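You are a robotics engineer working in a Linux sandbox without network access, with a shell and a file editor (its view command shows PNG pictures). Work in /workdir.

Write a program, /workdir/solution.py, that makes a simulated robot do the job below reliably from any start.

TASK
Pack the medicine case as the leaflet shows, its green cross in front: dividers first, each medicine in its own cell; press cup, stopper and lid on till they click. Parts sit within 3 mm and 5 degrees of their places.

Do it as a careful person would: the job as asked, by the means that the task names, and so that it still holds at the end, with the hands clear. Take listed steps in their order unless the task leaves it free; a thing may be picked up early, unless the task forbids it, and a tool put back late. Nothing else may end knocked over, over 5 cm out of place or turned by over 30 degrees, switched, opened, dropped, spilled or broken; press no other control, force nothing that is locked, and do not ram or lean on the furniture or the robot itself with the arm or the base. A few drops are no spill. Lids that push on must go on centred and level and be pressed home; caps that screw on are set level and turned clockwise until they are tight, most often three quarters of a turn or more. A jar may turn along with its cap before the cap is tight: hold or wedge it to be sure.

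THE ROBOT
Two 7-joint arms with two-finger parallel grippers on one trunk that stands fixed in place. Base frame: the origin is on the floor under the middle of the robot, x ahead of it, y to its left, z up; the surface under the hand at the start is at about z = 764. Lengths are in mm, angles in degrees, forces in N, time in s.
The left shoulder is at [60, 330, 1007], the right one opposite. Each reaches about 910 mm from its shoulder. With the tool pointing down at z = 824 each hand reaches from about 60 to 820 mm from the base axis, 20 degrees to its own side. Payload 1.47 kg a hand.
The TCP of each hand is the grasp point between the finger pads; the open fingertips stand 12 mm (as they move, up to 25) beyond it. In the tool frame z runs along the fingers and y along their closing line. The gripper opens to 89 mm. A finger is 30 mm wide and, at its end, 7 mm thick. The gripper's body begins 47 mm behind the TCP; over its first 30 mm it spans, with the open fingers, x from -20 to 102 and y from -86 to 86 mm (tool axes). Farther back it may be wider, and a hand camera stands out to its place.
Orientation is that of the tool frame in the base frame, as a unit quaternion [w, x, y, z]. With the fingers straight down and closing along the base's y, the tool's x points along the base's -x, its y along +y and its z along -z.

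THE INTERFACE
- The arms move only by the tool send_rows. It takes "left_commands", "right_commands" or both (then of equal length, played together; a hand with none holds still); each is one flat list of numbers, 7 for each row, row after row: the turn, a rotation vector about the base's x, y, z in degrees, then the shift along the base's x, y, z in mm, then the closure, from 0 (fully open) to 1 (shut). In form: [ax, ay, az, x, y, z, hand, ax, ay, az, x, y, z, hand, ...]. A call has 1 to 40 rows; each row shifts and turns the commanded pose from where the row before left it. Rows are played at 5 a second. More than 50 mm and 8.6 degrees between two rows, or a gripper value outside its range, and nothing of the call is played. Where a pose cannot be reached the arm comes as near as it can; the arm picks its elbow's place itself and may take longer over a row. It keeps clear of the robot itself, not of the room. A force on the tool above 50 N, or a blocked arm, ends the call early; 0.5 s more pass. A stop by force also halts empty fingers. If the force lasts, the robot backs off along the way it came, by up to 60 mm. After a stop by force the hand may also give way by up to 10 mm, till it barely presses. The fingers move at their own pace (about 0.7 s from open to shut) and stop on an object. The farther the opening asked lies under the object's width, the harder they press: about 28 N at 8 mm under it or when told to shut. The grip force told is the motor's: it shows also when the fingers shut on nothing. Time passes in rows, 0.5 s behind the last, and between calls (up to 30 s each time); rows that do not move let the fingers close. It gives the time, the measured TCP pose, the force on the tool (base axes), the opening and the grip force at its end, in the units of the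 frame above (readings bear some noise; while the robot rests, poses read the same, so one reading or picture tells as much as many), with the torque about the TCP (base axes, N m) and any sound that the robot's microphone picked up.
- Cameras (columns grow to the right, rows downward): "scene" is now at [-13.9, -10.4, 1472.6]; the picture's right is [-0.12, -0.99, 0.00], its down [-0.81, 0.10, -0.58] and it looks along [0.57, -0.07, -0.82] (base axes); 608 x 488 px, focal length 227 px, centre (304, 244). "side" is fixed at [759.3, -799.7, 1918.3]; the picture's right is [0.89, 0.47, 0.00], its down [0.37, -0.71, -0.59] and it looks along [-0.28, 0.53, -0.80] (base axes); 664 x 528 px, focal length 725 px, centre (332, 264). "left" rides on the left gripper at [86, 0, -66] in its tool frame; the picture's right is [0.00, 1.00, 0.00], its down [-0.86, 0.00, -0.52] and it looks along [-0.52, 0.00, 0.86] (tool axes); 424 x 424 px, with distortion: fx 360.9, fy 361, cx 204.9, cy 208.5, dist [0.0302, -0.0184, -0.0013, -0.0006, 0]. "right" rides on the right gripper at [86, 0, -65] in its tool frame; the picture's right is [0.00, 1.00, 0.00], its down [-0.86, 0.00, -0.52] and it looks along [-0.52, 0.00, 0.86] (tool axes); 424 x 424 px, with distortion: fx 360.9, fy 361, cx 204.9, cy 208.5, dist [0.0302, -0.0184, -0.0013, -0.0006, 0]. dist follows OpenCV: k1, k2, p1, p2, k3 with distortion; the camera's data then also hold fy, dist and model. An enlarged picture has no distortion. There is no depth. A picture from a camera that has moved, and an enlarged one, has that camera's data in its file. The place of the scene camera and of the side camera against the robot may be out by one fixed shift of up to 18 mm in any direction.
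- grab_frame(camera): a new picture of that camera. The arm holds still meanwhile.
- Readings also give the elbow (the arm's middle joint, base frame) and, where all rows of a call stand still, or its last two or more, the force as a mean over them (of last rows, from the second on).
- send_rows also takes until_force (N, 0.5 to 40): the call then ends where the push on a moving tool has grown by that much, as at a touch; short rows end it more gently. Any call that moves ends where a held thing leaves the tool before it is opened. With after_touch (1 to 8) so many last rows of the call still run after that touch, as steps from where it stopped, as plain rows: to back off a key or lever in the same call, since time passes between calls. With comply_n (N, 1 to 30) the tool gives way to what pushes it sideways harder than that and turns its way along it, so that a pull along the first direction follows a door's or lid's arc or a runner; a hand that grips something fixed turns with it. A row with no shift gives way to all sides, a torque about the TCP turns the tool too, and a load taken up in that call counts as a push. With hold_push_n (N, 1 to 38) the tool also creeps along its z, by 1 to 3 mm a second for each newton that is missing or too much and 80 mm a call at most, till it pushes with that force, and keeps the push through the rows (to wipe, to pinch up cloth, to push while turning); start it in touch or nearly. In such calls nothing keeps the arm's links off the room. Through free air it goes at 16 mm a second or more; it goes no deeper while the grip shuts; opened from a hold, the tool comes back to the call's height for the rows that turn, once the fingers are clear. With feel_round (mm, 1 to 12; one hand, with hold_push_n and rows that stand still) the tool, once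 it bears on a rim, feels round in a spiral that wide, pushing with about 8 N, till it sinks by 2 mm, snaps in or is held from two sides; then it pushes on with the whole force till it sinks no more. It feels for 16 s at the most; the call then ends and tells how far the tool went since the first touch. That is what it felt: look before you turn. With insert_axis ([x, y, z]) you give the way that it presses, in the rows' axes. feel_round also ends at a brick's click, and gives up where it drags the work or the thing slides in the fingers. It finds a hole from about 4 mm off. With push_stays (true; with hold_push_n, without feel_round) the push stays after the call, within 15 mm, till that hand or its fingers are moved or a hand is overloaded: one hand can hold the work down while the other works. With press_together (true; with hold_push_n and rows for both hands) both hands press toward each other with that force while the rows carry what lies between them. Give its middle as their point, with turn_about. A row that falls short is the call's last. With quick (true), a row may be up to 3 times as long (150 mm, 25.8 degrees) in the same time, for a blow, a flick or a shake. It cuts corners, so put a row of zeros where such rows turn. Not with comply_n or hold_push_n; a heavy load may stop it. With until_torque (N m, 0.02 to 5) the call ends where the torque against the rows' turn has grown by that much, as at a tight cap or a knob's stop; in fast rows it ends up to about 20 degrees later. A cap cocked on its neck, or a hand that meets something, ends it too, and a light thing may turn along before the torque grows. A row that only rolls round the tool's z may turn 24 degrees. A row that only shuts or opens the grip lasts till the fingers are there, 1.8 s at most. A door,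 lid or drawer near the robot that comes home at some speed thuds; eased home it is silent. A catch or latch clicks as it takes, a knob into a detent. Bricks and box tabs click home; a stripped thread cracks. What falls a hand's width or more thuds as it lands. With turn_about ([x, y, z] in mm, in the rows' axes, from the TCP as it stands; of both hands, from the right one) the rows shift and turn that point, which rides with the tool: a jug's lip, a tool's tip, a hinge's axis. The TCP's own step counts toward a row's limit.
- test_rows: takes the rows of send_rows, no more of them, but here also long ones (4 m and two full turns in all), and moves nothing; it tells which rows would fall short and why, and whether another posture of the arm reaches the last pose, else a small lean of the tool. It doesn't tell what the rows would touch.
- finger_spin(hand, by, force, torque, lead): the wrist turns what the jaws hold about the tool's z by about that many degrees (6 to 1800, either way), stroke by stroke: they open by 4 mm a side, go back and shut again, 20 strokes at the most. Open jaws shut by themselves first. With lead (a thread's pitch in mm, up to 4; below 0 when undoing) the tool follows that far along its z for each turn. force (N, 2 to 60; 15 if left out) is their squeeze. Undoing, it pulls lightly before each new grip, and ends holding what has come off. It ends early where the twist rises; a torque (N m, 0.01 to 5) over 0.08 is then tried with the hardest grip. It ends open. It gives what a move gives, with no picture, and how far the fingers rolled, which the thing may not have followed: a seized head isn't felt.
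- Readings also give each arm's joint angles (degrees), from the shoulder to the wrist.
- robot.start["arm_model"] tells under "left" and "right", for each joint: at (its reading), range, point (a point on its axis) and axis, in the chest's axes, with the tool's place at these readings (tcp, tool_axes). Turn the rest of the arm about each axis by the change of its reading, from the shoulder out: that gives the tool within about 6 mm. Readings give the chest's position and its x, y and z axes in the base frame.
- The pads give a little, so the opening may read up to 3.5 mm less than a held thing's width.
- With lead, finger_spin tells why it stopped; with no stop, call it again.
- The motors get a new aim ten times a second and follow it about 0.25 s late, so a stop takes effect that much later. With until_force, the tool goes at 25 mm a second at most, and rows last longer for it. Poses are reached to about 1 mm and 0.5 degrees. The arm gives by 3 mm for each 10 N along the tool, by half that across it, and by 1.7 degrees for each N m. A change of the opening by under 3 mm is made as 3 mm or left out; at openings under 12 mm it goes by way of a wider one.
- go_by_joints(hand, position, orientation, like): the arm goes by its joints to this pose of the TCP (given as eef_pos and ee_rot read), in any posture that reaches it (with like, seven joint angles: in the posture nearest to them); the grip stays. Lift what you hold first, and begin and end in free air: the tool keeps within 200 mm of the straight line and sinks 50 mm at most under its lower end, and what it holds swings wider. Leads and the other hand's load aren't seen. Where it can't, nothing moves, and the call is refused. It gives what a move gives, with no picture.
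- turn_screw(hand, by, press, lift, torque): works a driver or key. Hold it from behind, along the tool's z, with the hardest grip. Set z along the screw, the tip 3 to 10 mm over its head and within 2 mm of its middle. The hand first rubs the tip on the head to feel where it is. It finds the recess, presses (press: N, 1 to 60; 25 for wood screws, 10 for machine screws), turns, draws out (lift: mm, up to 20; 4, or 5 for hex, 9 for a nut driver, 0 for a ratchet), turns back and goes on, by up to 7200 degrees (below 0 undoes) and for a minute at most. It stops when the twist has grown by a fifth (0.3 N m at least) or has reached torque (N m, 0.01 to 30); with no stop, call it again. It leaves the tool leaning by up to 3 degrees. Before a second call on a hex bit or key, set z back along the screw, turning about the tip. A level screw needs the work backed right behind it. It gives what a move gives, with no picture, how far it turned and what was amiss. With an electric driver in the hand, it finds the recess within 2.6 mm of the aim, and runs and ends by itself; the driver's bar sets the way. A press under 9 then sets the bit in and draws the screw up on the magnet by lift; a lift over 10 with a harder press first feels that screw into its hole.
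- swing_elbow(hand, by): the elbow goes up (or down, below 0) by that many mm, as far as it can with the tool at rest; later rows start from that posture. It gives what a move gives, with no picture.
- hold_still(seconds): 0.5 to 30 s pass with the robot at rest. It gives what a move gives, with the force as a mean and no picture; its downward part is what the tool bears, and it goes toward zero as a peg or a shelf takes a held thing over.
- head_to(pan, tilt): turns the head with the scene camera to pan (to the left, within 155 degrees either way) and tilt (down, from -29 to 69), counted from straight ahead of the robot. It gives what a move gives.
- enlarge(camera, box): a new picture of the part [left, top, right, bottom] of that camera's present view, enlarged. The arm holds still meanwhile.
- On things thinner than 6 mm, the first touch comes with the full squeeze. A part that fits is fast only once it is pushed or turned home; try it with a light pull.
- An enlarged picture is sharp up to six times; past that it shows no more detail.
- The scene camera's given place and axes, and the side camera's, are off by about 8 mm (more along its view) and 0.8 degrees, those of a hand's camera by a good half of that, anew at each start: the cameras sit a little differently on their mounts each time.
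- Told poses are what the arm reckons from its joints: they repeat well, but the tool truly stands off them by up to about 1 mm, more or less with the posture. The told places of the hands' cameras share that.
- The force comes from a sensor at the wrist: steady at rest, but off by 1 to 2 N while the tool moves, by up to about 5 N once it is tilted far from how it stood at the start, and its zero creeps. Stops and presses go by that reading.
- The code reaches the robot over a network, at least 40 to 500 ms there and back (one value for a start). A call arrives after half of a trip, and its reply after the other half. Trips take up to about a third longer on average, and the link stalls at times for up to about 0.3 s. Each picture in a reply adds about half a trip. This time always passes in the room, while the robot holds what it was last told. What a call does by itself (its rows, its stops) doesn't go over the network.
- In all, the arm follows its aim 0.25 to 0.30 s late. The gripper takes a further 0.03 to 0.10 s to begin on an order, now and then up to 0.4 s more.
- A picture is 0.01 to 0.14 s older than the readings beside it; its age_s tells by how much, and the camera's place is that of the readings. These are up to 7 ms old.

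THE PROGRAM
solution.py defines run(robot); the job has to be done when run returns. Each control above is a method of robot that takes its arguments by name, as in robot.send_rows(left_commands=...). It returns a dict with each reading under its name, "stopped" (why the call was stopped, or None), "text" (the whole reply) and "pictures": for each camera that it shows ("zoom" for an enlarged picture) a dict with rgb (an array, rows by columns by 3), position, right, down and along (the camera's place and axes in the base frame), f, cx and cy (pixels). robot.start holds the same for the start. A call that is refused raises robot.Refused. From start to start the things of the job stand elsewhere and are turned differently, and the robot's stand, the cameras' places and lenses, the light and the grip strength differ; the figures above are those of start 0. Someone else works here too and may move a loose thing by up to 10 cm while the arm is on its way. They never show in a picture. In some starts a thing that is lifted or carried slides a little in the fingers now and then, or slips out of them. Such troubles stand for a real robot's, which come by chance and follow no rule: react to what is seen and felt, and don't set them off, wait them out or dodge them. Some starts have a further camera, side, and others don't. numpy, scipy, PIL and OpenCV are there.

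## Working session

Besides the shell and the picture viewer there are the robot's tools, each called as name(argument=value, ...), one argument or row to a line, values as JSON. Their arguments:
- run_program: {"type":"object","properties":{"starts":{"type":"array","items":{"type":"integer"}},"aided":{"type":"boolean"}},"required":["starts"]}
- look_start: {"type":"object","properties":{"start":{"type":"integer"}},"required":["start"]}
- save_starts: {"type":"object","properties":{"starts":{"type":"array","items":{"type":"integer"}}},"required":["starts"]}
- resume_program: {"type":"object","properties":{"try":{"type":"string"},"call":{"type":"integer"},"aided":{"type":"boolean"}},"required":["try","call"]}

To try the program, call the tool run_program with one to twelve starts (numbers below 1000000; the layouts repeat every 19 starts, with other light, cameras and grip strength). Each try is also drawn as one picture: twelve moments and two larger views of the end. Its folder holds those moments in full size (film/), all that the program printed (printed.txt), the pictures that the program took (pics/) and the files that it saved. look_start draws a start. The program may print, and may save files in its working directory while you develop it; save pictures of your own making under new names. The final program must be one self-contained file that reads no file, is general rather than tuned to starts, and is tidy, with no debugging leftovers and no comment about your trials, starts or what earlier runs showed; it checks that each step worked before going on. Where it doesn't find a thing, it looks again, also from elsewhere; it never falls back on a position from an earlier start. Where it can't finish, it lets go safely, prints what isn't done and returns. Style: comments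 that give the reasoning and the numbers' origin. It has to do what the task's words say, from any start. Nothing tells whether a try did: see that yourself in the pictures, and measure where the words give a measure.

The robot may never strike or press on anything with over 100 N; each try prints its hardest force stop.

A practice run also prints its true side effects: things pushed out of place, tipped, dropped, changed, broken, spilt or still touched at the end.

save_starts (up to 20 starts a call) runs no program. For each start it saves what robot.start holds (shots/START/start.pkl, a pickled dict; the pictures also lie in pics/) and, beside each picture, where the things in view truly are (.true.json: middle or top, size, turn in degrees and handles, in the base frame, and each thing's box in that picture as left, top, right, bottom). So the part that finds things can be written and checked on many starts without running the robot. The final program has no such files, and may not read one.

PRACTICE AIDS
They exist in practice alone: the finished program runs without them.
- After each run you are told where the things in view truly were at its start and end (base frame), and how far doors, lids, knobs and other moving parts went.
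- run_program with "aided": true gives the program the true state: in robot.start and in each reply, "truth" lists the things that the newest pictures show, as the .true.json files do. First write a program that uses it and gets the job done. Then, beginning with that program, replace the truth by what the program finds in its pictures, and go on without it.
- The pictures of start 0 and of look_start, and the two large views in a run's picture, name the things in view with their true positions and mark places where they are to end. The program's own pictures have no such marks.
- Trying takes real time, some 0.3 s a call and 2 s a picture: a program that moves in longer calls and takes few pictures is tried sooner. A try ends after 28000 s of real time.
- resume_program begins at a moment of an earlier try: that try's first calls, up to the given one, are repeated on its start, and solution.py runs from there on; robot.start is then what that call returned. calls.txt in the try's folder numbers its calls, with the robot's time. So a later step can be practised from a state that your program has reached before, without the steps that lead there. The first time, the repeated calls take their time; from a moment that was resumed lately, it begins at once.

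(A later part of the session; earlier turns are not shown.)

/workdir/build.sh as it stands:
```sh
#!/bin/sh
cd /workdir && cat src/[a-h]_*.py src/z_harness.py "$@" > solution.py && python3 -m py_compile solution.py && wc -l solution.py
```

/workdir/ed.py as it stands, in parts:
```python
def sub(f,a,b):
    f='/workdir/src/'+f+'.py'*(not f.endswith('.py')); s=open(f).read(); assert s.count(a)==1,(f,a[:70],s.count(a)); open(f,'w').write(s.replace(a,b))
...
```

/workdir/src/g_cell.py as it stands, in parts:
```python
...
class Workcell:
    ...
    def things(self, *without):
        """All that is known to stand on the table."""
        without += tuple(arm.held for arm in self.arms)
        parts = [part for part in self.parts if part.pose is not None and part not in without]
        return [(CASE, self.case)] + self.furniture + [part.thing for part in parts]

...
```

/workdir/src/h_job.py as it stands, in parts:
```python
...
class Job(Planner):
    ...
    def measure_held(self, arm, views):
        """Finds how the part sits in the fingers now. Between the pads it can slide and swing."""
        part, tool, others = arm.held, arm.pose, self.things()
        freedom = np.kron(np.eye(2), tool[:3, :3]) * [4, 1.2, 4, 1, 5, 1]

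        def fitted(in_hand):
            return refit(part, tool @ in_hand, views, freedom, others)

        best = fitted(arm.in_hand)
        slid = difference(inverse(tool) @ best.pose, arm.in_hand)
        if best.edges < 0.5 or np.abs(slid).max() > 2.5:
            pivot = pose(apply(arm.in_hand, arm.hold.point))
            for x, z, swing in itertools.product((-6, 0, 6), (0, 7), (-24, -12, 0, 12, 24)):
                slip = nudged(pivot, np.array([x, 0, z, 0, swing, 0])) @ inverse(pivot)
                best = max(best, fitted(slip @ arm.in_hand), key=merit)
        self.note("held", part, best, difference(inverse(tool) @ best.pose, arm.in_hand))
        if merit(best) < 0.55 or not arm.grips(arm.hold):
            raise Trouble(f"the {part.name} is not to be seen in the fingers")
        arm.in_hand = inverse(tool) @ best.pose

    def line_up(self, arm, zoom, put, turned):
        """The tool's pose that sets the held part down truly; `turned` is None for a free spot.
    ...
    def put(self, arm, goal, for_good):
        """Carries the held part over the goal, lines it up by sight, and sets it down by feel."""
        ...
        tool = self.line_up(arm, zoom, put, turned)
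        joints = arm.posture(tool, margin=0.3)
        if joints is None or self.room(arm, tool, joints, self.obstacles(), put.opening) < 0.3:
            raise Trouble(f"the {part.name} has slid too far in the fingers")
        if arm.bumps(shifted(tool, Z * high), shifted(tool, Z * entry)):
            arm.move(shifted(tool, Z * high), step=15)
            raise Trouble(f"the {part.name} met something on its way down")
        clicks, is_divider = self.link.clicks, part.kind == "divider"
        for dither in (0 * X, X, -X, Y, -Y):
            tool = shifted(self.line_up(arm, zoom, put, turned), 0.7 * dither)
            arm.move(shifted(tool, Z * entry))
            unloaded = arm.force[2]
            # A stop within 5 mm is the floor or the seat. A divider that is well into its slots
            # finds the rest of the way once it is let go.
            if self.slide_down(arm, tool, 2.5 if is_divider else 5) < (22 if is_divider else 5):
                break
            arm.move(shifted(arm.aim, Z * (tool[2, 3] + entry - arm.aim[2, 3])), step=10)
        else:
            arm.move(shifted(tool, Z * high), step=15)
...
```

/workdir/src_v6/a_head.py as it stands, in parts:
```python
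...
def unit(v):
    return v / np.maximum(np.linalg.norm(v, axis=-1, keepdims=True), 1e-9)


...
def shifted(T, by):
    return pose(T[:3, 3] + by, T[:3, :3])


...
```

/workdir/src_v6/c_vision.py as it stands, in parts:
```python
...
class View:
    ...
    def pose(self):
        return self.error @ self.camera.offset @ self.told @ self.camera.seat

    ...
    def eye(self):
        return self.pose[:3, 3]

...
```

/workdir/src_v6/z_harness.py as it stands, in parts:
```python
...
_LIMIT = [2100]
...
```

```bash
cd /workdir; cat src/g_cell.py
```

```text
# ----------------------------------------------------------------- getting about and looking

TABLE = 764.0               # as the task tells; only the first look for the case counts on it
CLEAR = 15.0                # what free travel keeps from everything; the arm model is good to 6 mm
LINK_RADIUS = 58.0          # half the thickness of the arm's links, and a little more

# Other people's things stand round the work, so the hands keep out of these blocks (case's frame):
# baskets on the left, odds and ends behind, and tools, a tool box and a cloth on the right.
CLUTTER = Shape(box(3000, (540, 1500), (-500, 200)), box((330, 1500), (540, 1500), (-500, 450)),
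                box((400, 1500), 3000, (-500, 300)), box((110, 1500), (-1500, -470), (-500, 35)),
                box((230, 1500), (-1500, -660), (-500, 300)), box(3000, (-1500, -680), (-500, 60)))
WORK_AREA = box((-200, 340), (-600, 490), (-100, 200))  # the board, and as far as a part may roll

# Spots to look down on, so close that two views show each part; farther out if one is missing.
SURVEY = [(130, 270), (-30, 220), (130, 60), (-70, -10),
          (-60, -170), (170, -190), (60, -290), (170, -400), (-60, -330), (-40, -480)]
WIDER = [(0, 0), (280, -300), (70, -530), (-110, 350), (220, 350), (40, 420)]


def case_in(view, level, starts=()):
    """The case's pose in one view, and how well it fits: a pale oblong with dark wood round it."""
    grain, yaws = 3.0, range(-90, 90, 6)
    xs, ys = np.meshgrid(np.arange(250, 900, grain), np.arange(-450, 450, grain), indexing="ij")
    pixels = view.project(np.dstack([xs, ys, np.full(xs.shape, level + RIM)]))
    pale = sample(view.rgb.min(2), pixels) * view.contains(pixels)
    offsets, scores, starts = np.dstack(np.mgrid[-48:49, -48:49]) * grain, [], list(starts)
    for yaw in yaws:
        beyond = (np.abs(offsets @ turn(Z, yaw)[:2, :2]) - CASE.points.max(0)[:2]).max(2)
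        inside, ring = beyond < 0, (beyond > 6) & (beyond < 30)
        scores.append(cv2.filter2D(pale, -1, np.float32(inside / inside.sum() - ring / ring.sum())))
    scores = np.array(scores)
    for _ in range(3):      # the leaflet and the robot's shoulders are pale as well
        k, i, j = np.unravel_index(scores.argmax(), scores.shape)
        scores[:, np.hypot(xs - xs[i, j], ys - ys[i, j]) < 90] = 0
        starts += [pose([xs[i, j], ys[i, j], level], turn(Z, yaws[k] + more)) for more in (-4, 4)]
    rough = [fit(CASE, T, [view], free(14, 14, 1, 5))[0] for T in starts]
    return max((fit(CASE, T, [view], free(2, 3, 1, 1)) for T in rough), key=lambda item: item[1])


class Workcell:
    """What is known of the scene, and the means to move about in it and to look at it."""

    def __init__(self, robot):
        self.link = Link(robot)
        self.arms = [Arm(self.link, "left"), Arm(self.link, "right")]
        self.parts = leaflet_steps()
        self.case = None        # its pose, with x pointing away from the robot
        self.front = None       # half a turn if the green cross is on its far wall, else none
        self.furniture = []
        self.parked_bodies = {arm: arm.body(arm.posture(self.parked(arm))) for arm in self.arms}

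    @property
    def table(self):
        return self.case[2, 3] - BOARD_STEP

    def other(self, arm):
        return self.arms[arm is self.arms[0]]

    def arms_by_distance(self, point):
        return sorted(self.arms, key=lambda arm: np.linalg.norm(arm.shoulder - point))

    def things(self, *without):
        """All that is known to stand on the table."""
        without += tuple(arm.held for arm in self.arms)
        parts = [part for part in self.parts if part.pose is not None and part not in without]
        return [(CASE, self.case)] + self.furniture + [part.thing for part in parts]

    def obstacles(self, *without):
        return [(GROUND, self.case), (CLUTTER, self.case)] + self.things(*without)

    # ---- travel

    def room(self, arm, T, joints, obstacles, opening=None, enough=CLEAR):
        """How near the arm at T comes to the obstacles, up to `enough`.

        Its load counts too, unless an `opening` is given.
        """
        points = gripper(round(opening or arm.opening))[2]
        if arm.held and not opening:
            points = np.vstack([points, apply(arm.in_hand, arm.held.shape.surface)])
        bones = arm.bones(joints)[1:4]
        along = np.vstack([np.linspace(a, b, n) for a, b, n in zip(bones, bones[1:], (9, 3))])
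        enough = clearance(along, obstacles, enough + LINK_RADIUS) - LINK_RADIUS
        return clearance(apply(T, points), obstacles, enough)

    def fits(self, arm, T, obstacles, room):
        """Whether the arm reaches T at ease, and has that much room there."""
        joints = arm.posture(T)
        return joints is not None and self.room(arm, T, joints, obstacles, enough=room) >= room

    def is_clear(self, arm, way, ends, obstacles):
        """Whether there is room at each (pose, joints) of a way. Close to the way's `ends`, each
        a point with the room that the arm has there, it can't be much more than that."""
        def needed(T):
            return min(CLEAR, *(room - 1.5 + 0.06 * np.linalg.norm(T[:3, 3] - end)
                                for end, room in ends))

        return all(self.room(arm, T, joints, obstacles) >= needed(T) for T, joints in way)

    def follow(self, arm, keys, obstacles):
        """Goes through the key poses, evenly in the joints, if that way is clear; else False."""
        postures = [arm.posture(T, margin=0) for T in keys]
        if postures[0] is None:
            postures[0] = arm.reading("joint angles")
        if any(joints is None for joints in postures):
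            return False
        ends = [(keys[k][:3, 3], self.room(arm, keys[k], postures[k], obstacles)) for k in (0, -1)]
        legs = [arm.way(*leg) for leg in zip(postures, postures[1:], keys[1:])]
        if not self.is_clear(arm, sum(legs, []), ends, obstacles):
            return False
        for leg, end, T in zip(legs, postures[1:], keys[1:]):
            # Under rows the arm picks its own elbow, and on a long way winds itself up. So it goes
            # by its joints, in hops short enough to leave the robot no cause for a detour.
            start = arm.reading("joint angles")
            way, change = arm.way(start, end, T), end - start
            if np.abs(change).max() > 20 and self.is_clear(arm, way, ends, obstacles):
                for hop in np.array_split(range(len(way)), int(np.abs(change[:6]).max() / 40) + 1):
                    if not arm.go_by_joints(*way[hop[-1]]):
                        arm.move(*[way[k][0] for k in hop])
            else:
                arm.move(*[T for T, _ in leg])
        return True

    def routes(self, arm, goal):
        """Ways to the goal, as key poses: straight, ever higher, then by the arm's own side."""
        def raised(T, height):
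            T = shifted(T, Z * max(height - T[2, 3], 0))
            inward = unit((arm.shoulder - T[:3, 3]) * [1, 1, 0])
            return shifted(T, inward * 1.3 * max(arm.stretch(T) - LONGEST_REACH, 0))

        yield [arm.aim, goal]
        heights = self.case[2, 3] + np.array([105, 130, 155, 180, 205, 240, 310])
        for height in heights[0 if arm.held else 2:]:
            if height > min(arm.aim[2, 3], goal[2, 3]):
                yield [arm.aim, raised(arm.aim, height), raised(goal, height), goal]
        for height in heights[-3:]:
            hub = pose([380, arm.side * 280, height], pointing_down(0))
            yield [arm.aim, raised(arm.aim, height), hub, raised(goal, height), goal]

    def travel(self, arm, goal, alone=True):
        """Takes the arm to the goal through free air; to be `alone`, it has the other parked."""
        if alone:
            self.park(self.other(arm))
        obstacles = self.obstacles() + [self.other(arm).body()]
        if not any(self.follow(arm, keys, obstacles) for keys in self.routes(arm, goal)):
            raise Trouble(f"there is no clear way for the {arm.name} arm")

    def park(self, arm):
        """Parks the arm; if the other one blocks it, that one goes first."""
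        other, goal = self.other(arm), self.parked(arm)
        if np.allclose(arm.aim, goal, atol=0.1):
            return
        with contextlib.suppress(Trouble):
            return self.travel(arm, goal, alone=False)
        with contextlib.suppress(Trouble):
            self.travel(other, self.parked(other), alone=False)
            return self.travel(arm, goal, alone=False)
        # The models of the arms are generous; the robot itself knows best how near they may come.
        if not any(self.follow(arm, keys, self.obstacles()) for keys in self.routes(arm, goal)):
            arm.move(shifted(arm.aim, Z * 40), step=5, touch=6)
            raise Trouble(f"the {arm.name} arm could not be parked")

    @staticmethod
    def parked(arm):
        """High at the arm's own side, out of the head camera's view and the other arm's way."""
        return pose([330, arm.side * 470, 1090], pointing_down(arm.side * 20))

    # ---- pictures

    def picture(self, arm, zoom=1.0):
        """The middle of the hand camera's view; an enlarged picture comes without distortion."""
        edge = round(212 * (1 - 1 / max(zoom, 1)))
        reply = self.link.call("enlarge", camera=arm.name, box=[edge, edge, 424 - edge, 424 - edge])
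        grippers = [(gripper(round(a.opening))[a is not arm], a.pose) for a in self.arms]
        return View(reply["pictures"]["zoom"], arm.camera, grippers)

    def face(self, arm, points, distance, slant, cost=lambda sight: 0, screens=(), beside=()):
        """Turns the arm's camera on the points from about `slant` degrees off the vertical.

        Of the poses in reach it takes the one that needs little motion, has few of the points
        behind the `screens`, and has a low `cost` for its line of sight. The other arm is parked
        for it, unless `beside` tells the room that it takes up.
        """
        middle, options = (points.min(0) + points.max(0)) / 2, []
        obstacles = self.obstacles() + list(beside or [self.parked_bodies[self.other(arm)]])
        for yaw, lean in itertools.product(range(0, 360, 15), range(-24, 70, 11)):
            R = pointing_down(yaw, lean)
            sight = R @ CAMERA_ALONG
            T = pose(middle - sight * distance - R @ CAMERA_AT, R)
            if arm.stretch(T) < LONGEST_REACH:
                step = difference(T, arm.aim)
                screened = hidden(middle - sight * distance, points, screens, 0).mean()
                options.append((((angle_between(sight, -Z) - slant) / 18) ** 2 + cost(sight)
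                                + np.linalg.norm(step[:3]) / 500 + np.linalg.norm(step[3:]) / 200
                                + 4 * screened, T))
        tries = 0
        for _, T in sorted(options, key=lambda item: item[0]):
            if self.fits(arm, T, obstacles, 30):
                try:
                    return self.travel(arm, T, alone=not beside)
                except Trouble:
                    tries += 1
                    if tries == 4:
                        break
        raise Trouble(f"the {arm.name} camera has no place to look from")

    def look_down_on(self, spot):
        """A wide view of a spot on the table, by the nearer hand."""
        point = np.r_[spot[:2], self.case[2, 3]]
        arm = self.arms_by_distance(point)[0]
        self.open_wide(arm)
        self.face(arm, point[None], 400, 10)
        return self.picture(arm)

    # ---- learning the scene

    def get_ready(self):
        """Parks the arms, finds the case and the leaflet, and calibrates the hand cameras."""
        for arm in self.arms:
            arm.open_to(FULL_OPENING)
            arm.move(pose(self.parked(arm)[:3, 3], arm.aim[:3, :3]))
            arm.go_by_joints(self.parked(arm), arm.posture(self.parked(arm)))
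        head = self.find_case()
        self.find_leaflet(head)
        views, poses = zip(*[look for arm in self.arms for look in self.look_at_case(arm)])
        seen_by_head, self.case = self.case, calibrate(CASE, views, poses)
        for arm in self.arms:
            arm.aim = arm.camera.offset @ arm.aim
        head.camera.offset = self.case @ inverse(seen_by_head)
        self.find_leaflet(head)
        self.find_cross(views)

    def find_cross(self, views):
        """The leaflet shows the case with its green cross in front: finds which wall that is."""
        def greenness(front):
            points = apply(self.case @ front, CROSS)
            return max(sample(v.mask("green"), v.project(points)[None]).mean() for v in views)

        self.front = max((pose(R=turn(Z, yaw)) for yaw in (0, 180)), key=greenness)

    def find_case(self):
        """Finds the case roughly, with the head camera, and returns that view."""
        narrow, wide = [130, 120, 480, 400], [100, 90, 510, 420]    # the table, in the head's view
        for pan, window in ((0, narrow), (20, wide), (-20, wide)):
            self.link.call("head_to", pan=pan, tilt=50)
            reply = self.link.call("enlarge", camera="scene", box=window)
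            view = View(reply["pictures"]["zoom"], Camera("scene"))
            T, edges = case_in(view, TABLE + BOARD_STEP)
            if edges > 0.45:
                self.case = pose(T[:3, 3], turn(Z, heading(T[:3, 0])))
                view.camera.white, view.masks = self.white_in([view], [T]), {}
                return view
        raise Trouble("the case was not found")

    @staticmethod
    def white_in(views, poses):
        """The colour of the empty case's floor."""
        floor = Shape(box(60, 150, (4, 5)))
        return np.median(np.vstack([view.rgb[view.silhouette([(floor, T)]) > 0]
                                    for view, T in zip(views, poses)]), axis=0)

    def find_leaflet(self, view):
        """The leaflet is the one tall thing near the parts; it stands behind the board."""
        starts = [pose(self.case[:3, 3] + [x, y, -BOARD_STEP])
                  for x in (330, 370, 410) for y in range(-90, 100, 45)]
        fits = [fit(LEAFLET, T, [view], free(24, 0, 0, 7)) for T in starts]
        T = max(fits, key=lambda item: item[1])[0]
        self.furniture = [(LEAFLET, fit(LEAFLET, T, [view], free(4, 2, 0.5, 2))[0])]

    def look_at_case(self, arm):
        """Views of the empty case from all round, each with the case's pose as it shows there."""
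        middle = apply(self.case, Z * 15)
        ahead, views, poses = heading(middle - arm.shoulder), [], []
        for yaw, lean in ((140, 0), (75, 10), (0, 50), (0, 20), (-75, 15), (-140, 5)):
            for more in (0, 10, -10, 20, -20):
                R = pointing_down(ahead + arm.side * yaw, lean + more)
                T = pose(middle - R @ (CAMERA_ALONG * 300 + CAMERA_AT), R)
                if self.fits(arm, T, self.obstacles(), 50):
                    self.travel(arm, T)
                    view = self.picture(arm, 1.2 if views else 1)
                    T, edges = case_in(view, TABLE + BOARD_STEP, poses + [self.case])
                    self.note("calib", None, T[:3, 3], round(edges * 100))
                    if edges > 0.66:
                        views.append(view)
                        poses.append(T)
                        middle = apply(T, Z * 15)
                    break
        if len(views) < 3:
            raise Trouble(f"the {arm.name} camera could not be calibrated")
        arm.camera.white = self.white_in(views, poses)
        self.park(arm)
        return zip(views, poses)

    def follow_case(self, views, more=()):
        """The case has some 3 mm of play, which is also how thick its walls are: try all round."""
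        others = self.things()[1:] + list(more)
        fits = [fit(CASE, shifted(self.case, by), views, free(2.5, 0.7, 0, 0.6), others)
                for by in (0 * X, 3 * X, -3 * X, 3 * Y, -3 * Y)]
        T, edges = max(fits, key=lambda item: item[1])
        if edges > 0.6:
            for part in self.parts:     # what is in it has come along
                if part.packed and part.pose is not None:
                    part.pose = T @ inverse(self.case) @ part.pose
            self.case = T
            for view in views:      # so that all is measured against the case, whichever arm looks
                seen, edges = fit(CASE, T, [view], free(1.5, 1, 0, 0.3), others, search=False)
                if edges > 0.6:
                    view.error = T @ inverse(seen) @ view.error

    # ---- finding the parts

    def closer_fit(self, part, T, views):
        """The best Sighting of the part about the pose T, however it may stand, lie or lean."""
        others = self.things(part)
        starts = guesses(part, apply(T, part.marker.middle), views, others, self.case, True)
        return best_fit(part, [T] + [T for _, T in starts], views, others)

    def possible(self, part, sighting):
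        """Whether enough of the part would show, in a place where it can be."""
        middle = apply(sighting.pose, part.marker.middle)
        return (sighting.seen > 0.5 and not impossible(part, sighting, self.things(part), self.case)
                and all(np.linalg.norm(middle - spot) > 15 for spot in part.ruled_out))

    def sighting(self, part, views, reach):
        """The likeliest Sighting of the part within `reach` of where it was last seen, if any."""
        def worth(s):       # what only one view shows is less sure
            return merit(s) + 0.15 * min(s.seen, 2)

        others = self.things(part)
        known = [t for t in self.things() if t[0] is not CASE or part.colour == "white"]
        spots, found = list(part.ruled_out), []
        for view in views:
            for near in blobs(part, view, known, self.case[2, 3] + 0.8 * part.marker.middle[2]):
                if (all(np.linalg.norm((near - spot)[:2]) > 20 for spot in spots)
                        and (reach is None or np.linalg.norm(near - part.last_seen) < reach)
                        and WORK_AREA.distance(apply(inverse(self.case), near)) < 0):
                    spots.append(near)
                    found += guesses(part, near, views, others, self.case, False)[:1]
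        starts = [T for score, T in sorted(found, key=lambda item: -item[0]) if score > 0.33]
        sightings = [best_fit(part, [T], views, others) for T in starts[:4] + part.hunches]
        best = max((s for s in sightings if self.possible(part, s)), key=worth, default=None)
        if best and 0.6 < merit(best) < 1.0:
            closer = self.closer_fit(part, best.pose, views)
            if worth(closer) > worth(best) and self.possible(part, closer):
                return closer
        return best

    def adopt(self, part, sighting):
        """Takes the sighting for the part's pose, until it has been measured from close by."""
        self.note("stock", part, sighting)
        part.pose, part.last_seen = sighting.pose, apply(sighting.pose, part.shape.middle)
        part.hunches = []
        # Only a fall stands a part on its head.
        part.sure = 9 if tilt(part.pose) < 30 and not part.fell else 0

    def take_stock(self, views):
        """Looks for the loose parts in these views: the missing ones, and any that has been moved.

        Known things are blanked out, so the order runs from the plainest to those that a piece of
        another part could pass for.
        """
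        loose = [p for p in self.parts if not p.packed and all(p is not a.held for a in self.arms)]
        for part in sorted(loose, key=lambda p: (p.colour == "white", -p.shape.radius)):
            others, least, reach = self.things(part), 0.78, None
            if part.pose is not None:
                old = judge(part, part.pose, views, others)
                if merit(old) < 0.6 and old.seen > 0.5:
                    old = best_fit(part, [part.pose], views, others)
                if old.seen > 0.9 and old.colour < 0.15 and old.edges < 0.35:
                    part.pose = None
                else:
                    least, reach = max(1.0, merit(old) + 0.1), 130      # things get moved by 100 mm
            if part.pose is None or old.seen > 0.3:
                best = self.sighting(part, views, reach)
                if best and merit(best) > least:
                    self.adopt(part, best)
                    self.add_rack(part, views)

    def survey(self):
        """Looks over the whole board. The hands also see the leaflet better than the head does."""
        views = [self.look_down_on(apply(self.case, [*spot, 0])) for spot in SURVEY]
        T = self.furniture[0][1]
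        T = pose([*T[:2, 3], self.table], turn(Z, heading(T[:3, 0])))
        self.furniture = [(LEAFLET, fit(LEAFLET, T, views, free(10, 0, 0, 4))[0])]
        self.take_stock(views)

    def add_rack(self, part, views):
        """A divider can't stand by itself: where one does from the first, there is a rack.

        With its foot hidden, it fits almost as well farther along: so it is fitted anew.
        """
        if part.rack and not part.tried and tilt(part.pose) < 12:
            self.furniture = [thing for thing in self.furniture if thing[0] is not part.rack]
            level = pose([*part.pose[:2, 3], self.case[2, 3]], turn(Z, heading(part.pose[:3, 0])))
            fits = [refit(part, T, views, free(5, 0, 0, 2), self.things(part) + [(part.rack, T)])
                    for T in [level @ pose(Y * y) for y in range(-48, 49, 8)]]
            part.pose = max(fits, key=merit).pose
            part.last_seen = apply(part.pose, part.shape.middle)
            self.furniture.append((part.rack, part.pose))

    def search(self, part):
        """Looks for a missing part, from where it was last seen outward.

        Only when nothing clearly is the part, is a faint likeness worth a closer look.
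        """
        def promise(sighting):      # what falls comes down near where it was let go
            return merit(sighting) - np.linalg.norm(sighting.pose[:3, 3] - last) / 900

        last = self.case[:3, 3] if part.last_seen is None else part.last_seen
        spots = [last] + [apply(self.case, [*spot, 0]) for spot in SURVEY + WIDER]
        views, found = [], []
        for spot in sorted(spots, key=lambda spot: np.linalg.norm((spot - last)[:2])):
            with contextlib.suppress(Trouble):
                views.append(self.look_down_on(spot))
                self.take_stock(views[-4:])
                if part.pose is not None:
                    return
                found += filter(None, [self.sighting(part, views[-4:], None)])
        if part.colour == "white" and part.fell:    # on the white case it makes no blob
            views = self.look_into_case()
            for T in [self.case @ cell(row, column) for row in (-1, 1) for column in range(4)]:
                seen = self.closer_fit(part, T, views)
                found += [seen] * self.possible(part, seen)
        if not found:
            part.ruled_out = []
            raise Trouble(f"the {part.name} was not found")
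        self.adopt(part, max(found, key=promise))

    def look_round(self, points, distance, count, screens, cost=lambda sight: 0, zoom=1.0):
        """Views of the points from `count` different sides, by the nearer hand."""
        arm, views = self.arms_by_distance(points.mean(0))[0], []

        def costs(sight):
            overlap = sum(max(0, 50 - angle_between(sight, view.pose[:3, 2])) for view in views)
            return cost(sight) + overlap / 10

        self.open_wide(arm)
        for _ in range(count):
            self.face(arm, points, distance, 33, costs, screens)
            views.append(self.picture(arm, zoom))
        return views

    def look_into_case(self):
        """Views from three sides, each just wide enough for the filled case."""
        return self.look_round(apply(self.case, CASE.points + Z * 30), 340, 3, (), zoom=1.25)

    def measure(self, part):
        """Measures a part from close by; False if it isn't where it was thought to be.

        Two sides are enough, unless it is in doubt which way up the part is.
        """
        def cost(sight):    # not edge on, and not from where it could not be made out before
            overlap = sum(max(0, 30 - angle_between(sight, vain)) for vain in part.vain_sights)
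            return ((part.kind == "divider") * 6 * max(0, 0.35 - abs(sight @ part.pose[:3, 0]))
                    + overlap / 20)

        near = apply(part.pose, part.marker.middle)
        points, distance = apply(part.pose, part.shape.surface[::7]), 200 + 1.1 * part.shape.radius
        sides = 2 if part.sure > 0.2 else 4
        views = self.look_round(points, distance, sides, self.things(part), cost)
        if in_case(self.case, near):
            self.follow_case(views)
        best, others = self.closer_fit(part, part.pose, views), self.things(part)
        there = (convincing(best) and not impossible(part, best, others, self.case)
                 and sum(merit(judge(part, best.pose, [v], others)) > 0.45 for v in views) >= 2)
        self.note("measure", part, best, there)
        if there:
            part.pose = right_way_up(part, best.pose, views, others)
            part.last_seen = apply(part.pose, part.shape.middle)
            part.ruled_out, part.vain_sights = [], []
            self.note("way up", part, tilt(part.pose), round(part.sure, 2))
        else:
            part.pose, part.hunches = None, []
            if merit(best) < 0.8 or part.vain_sights:      # a near miss gets one more chance
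                part.ruled_out.append(near)
            part.vain_sights += [view.pose[:3, 2] for view in views]
        self.take_stock(views)
        return there

    def open_wide(self, arm):
        """Opens the empty fingers out of the camera's view, higher up if there is no room here."""
        for rise in (0, 30, 60) * (arm.asked < FULL_OPENING - 1):
            T = shifted(arm.aim, Z * rise)
            joints = arm.posture(T, margin=0)
            if joints is not None and self.room(arm, T, joints, self.obstacles(), FULL_OPENING) > 8:
                if rise:
                    arm.move(T)
                return arm.open_to(FULL_OPENING)

    def locate(self, part):
        """Measures the part, and searches for it whenever it is not where it was thought to be."""
        for _ in range(6):
            if part.pose is None:
                self.search(part)
            if self.measure(part):
                return
        raise Trouble(f"the {part.name} could not be measured")

    def find_strays(self):
        """A part that isn't known can't be kept clear of: looks once for each that is missing."""
        for part in self.parts:
            if part.pose is None and not part.packed and not part.missed:
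                try:
                    self.locate(part)
                except Trouble:
                    part.missed = True

    def note(self, *what):
        pass
```

```bash
cd /workdir; export OMP_NUM_THREADS=1; python3 t79.py 2>&1 | tail -80; cat ed.py
```

```text
52.5 True 127 mean [-0.3   0.07  0.1 ] sd [1.18 0.84 0.89] max|end| pct [0.32 0.9  1.44 1.99 3.59]
52.5 False 17 mean [-1.28 -0.25 -0.37] sd [1.83 0.83 1.06] max|end| pct [0.38 1.47 2.61 3.41 4.81]
99.5 True 48 mean [0.11 0.22 0.2 ] sd [1.08 0.88 0.69] max|end| pct [0.29 0.96 1.32 1.91 2.37]
018_start81 0 False [-4.8 -1.  -1.9] -79
018_start81 1 False [-5.  -0.8 -1.8] -79
018_start81 2 False [-4.8 -0.8 -1.8] -79
018_start81 3 False [-4.8 -0.8 -1.8] -80
018_start81 4 False [-3.6 -0.6 -1.2] -81
018_start86 0 False [-1.3 -0.9 -0.9] -27
018_start86 1 False [-0.6 -0.5 -0.2] -28
018_start86 2 True [-1.1 -1.  -0.7] -27
019_start107 0 False [-0.   0.4  0.3] -26
019_start107 1 False [-0.2  0.3  0.2] -26
019_start107 2 False [0.3 0.7 0.6] -26
019_start107 3 True [0.  0.5 0.4] -26
019_start89 0 False [-2.6 -1.5 -1.8] -27
019_start89 1 False [-2.6 -1.5 -1.8] -27
019_start89 2 True [-2.1 -0.9 -1.4] -27
019_start89 0 False [-3.  -1.1 -1.4] -80
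019_start89 1 True [-2.8 -0.8 -1.1] -78
020_start116 0 False [-2.7 -1.8 -2.3] -27
020_start116 1 False [-2.7 -1.9 -2.3] -27
020_start116 2 True [-2.8 -2.2 -2.4] -26
020_start120 0 False [-2.3 -0.2 -0.5] -79
020_start120 1 False [-3.4  0.5 -0.4] -77
020_start120 2 False [-4.3  0.1 -0.8] -78
020_start120 3 True [-2.7 -0.3 -0.7] -79
020_start120 0 False [-1.1  0.6  0.4] -79
020_start120 1 False [-1.1  0.6  0.3] -79
020_start120 2 True [-2.1  0.5 -0.1] -78
020_start123 0 False [-1.4  0.6  0.2] -80
020_start123 1 False [-0.1  0.9  1. ] -80
020_start123 2 True [0.4 0.7 0.8] -79
022_start125 0 False [-1.1  0.1  0. ] -78
022_start125 1 False [-1.1  0.1  0. ] -78
022_start125 2 False [-1.3  0.4  0.2] -78
022_start125 3 False [0.  0.3 0.6] -78
022_start125 4 True [0.3 0.7 1. ] -78
022_start125 0 False [-0.1 -0.1  0.2] -25
022_start125 1 False [-0.5 -0.4 -0.1] -25
022_start125 2 True [0.3 0.2 0.7] -24
022_start127 0 False [-2.4 -0.3 -0.3] -77
022_start127 1 False [-2.9 -0.2 -0.4] -76
022_start127 2 False [-2.8  0.9  0.4] -76
022_start127 3 False [-4.3  0.5 -0.4] -76
022_start127 4 False [-4.3  1.  -0.1] -77
022_start128 0 False [0.1 0.4 0.3] -26
022_start128 1 True [0.2 0.7 0.4] -26
022_start128 0 False [-1.6 -0.1 -0.5] -79
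022_start128 1 False [-1.3 -0.  -0.5] -79
022_start128 2 True [-0.8  1.1  0.4] -79
022_start129 0 False [4.1 1.4 2.2] -80
022_start129 1 False [4.7 1.3 2.3] -80
022_start129 2 False [4.4 1.3 2.2] -80
022_start129 3 False [4.4 1.2 2.2] -80
022_start129 4 True [3.7 1.5 2.1] -80
022_start130 0 False [-1.5 -1.1 -0.4] -26
022_start130 1 True [-1.7 -1.4 -0.7] -26
022_start133 0 False [0.  0.4 0.2] -24
022_start133 1 False [-0.3 -0.  -0.2] -24
022_start133 2 False [-0.2  0.1 -0.1] -24
022_start133 3 False [-1.2 -0.8 -1.2] -24
022_start133 4 False [-1.2 -0.7 -1.3] -24
def sub(f,a,b):
    f='/workdir/src/'+f+'.py'*(not f.endswith('.py')); s=open(f).read(); assert s.count(a)==1,(f,a[:70],s.count(a)); open(f,'w').write(s.replace(a,b))
def between(f,a,b,new):
    "replaces from the start of a up to the start of b (None: the end)"
    f='/workdir/src/'+f+'.py'*(not f.endswith('.py')); s=open(f).read(); assert s.count(a)==1,(f,a,s.count(a)); i=s.index(a); j=len(s) if b is None else s.index(b,i+1); open(f,'w').write(s[:i]+new+s[j:])
```

```bash
cd /workdir; cat > /tmp/e1.py <<'EOF'
import sys; sys.path.insert(0,'/workdir')
from ed import *
sub('h_job','''        part, tool, others = arm.held, arm.pose, self.things()
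        freedom = np.kron(np.eye(2), tool[:3, :3]) * [4, 1.2, 4, 1, 5, 1]
''','''        part, tool, others, play = arm.held, arm.pose, self.things(), [4, 1.2, 4, 1, 5, 1]
        if arm.hold.width < 5:      # a plate lies flat on the pads: surer than a view of its edge
            x, y = Y * np.sign(arm.in_hand[1, 0]), unit(arm.in_hand[:3, 1] * [1, 0, 1])
            arm.in_hand = pose(arm.in_hand[:3, 3] * [1, 0, 1], np.c_[x, y, np.cross(x, y)])
            play = [4, 0.3, 4, 0.05, 5, 0.05]
        freedom = np.kron(np.eye(2), tool[:3, :3]) * play
''')
sub('h_job','''        for dither in (0 * X, X, -X, Y, -Y):
            tool = shifted(self.line_up(arm, zoom, put, turned), 0.7 * dither)
''','''        # A divider's slots leave it 0.5 mm a side along its x, so that way is tried farthest.
        for dither in (0 * X, X, -X, Y, -Y, 2 * X, -2 * X):
            tool = shifted(self.line_up(arm, zoom, put, turned), put.at[:3, :3] @ dither * 0.75)
''')
EOF
python3 /tmp/e1.py
cat > src/z_div.py <<'EOF'

# ---- development: dividers only
_advance = Job.advance
def _new_advance(self, part):
    if all(p.packed for p in self.parts if p.kind == 'divider'): raise RuntimeError('test over')
    return _advance(self, part)
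Job.advance = _new_advance
_LIMIT[0] = 1200
EOF
./build.sh src/z_div.py; sed -n 1,200p src/f_find.py | grep -n "def refit" -A22
```

```text
2435 solution.py
101:def refit(part, T, views, freedom, others):
102-    return judge(part, fit(part.shape, T, views, freedom, others)[0], views, others)
103-
104-
105-def merit(sighting):
106-    """About 1.2 for a part that is there, and under 0.7 where there is none."""
107-    return sighting.edges + 0.7 * sighting.colour
108-
109-
110-def convincing(sighting):
111-    """A blurred picture shows rounded edges poorly; the colour then has to fit all the better."""
112-    return merit(sighting) > (0.73 if sighting.edges > 0.44 else 0.8) and sighting.edges > 0.28
113-
114-
115-def in_case(case, point):
116-    return (np.abs(apply(inverse(case), point)[:2]) < CASE.points.max(0)[:2] + 14).all()
117-
118-
119-def guesses(part, near, views, others, case, closely):
120-    """Poses near a point that match the colour's outline, best first, each with its contrast."""
121-    views = [view for view in views if view.contains(view.project(near), -15)]
122-    levels = [-BOARD_STEP, -BOARD_STEP / 2, 0]      # on the table, leaning on the board, or on it
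123-    if part.fell or in_case(case, near):            # or on other things
```

```bash
cd /workdir; cat > /tmp/e2.py <<'EOF'
import sys; sys.path.insert(0,'/workdir')
from ed import *
sub('h_job','''            play = [4, 0.3, 4, 0.05, 5, 0.05]
        freedom = np.kron(np.eye(2), tool[:3, :3]) * play
''','''            play = [4, 0.3, 4, 0, 5, 0]
        freedom = (np.kron(np.eye(2), tool[:3, :3]) * play)[:, np.flatnonzero(play)]
''')
EOF
python3 /tmp/e2.py; ./build.sh src/z_div.py
```

```text
2435 solution.py
```

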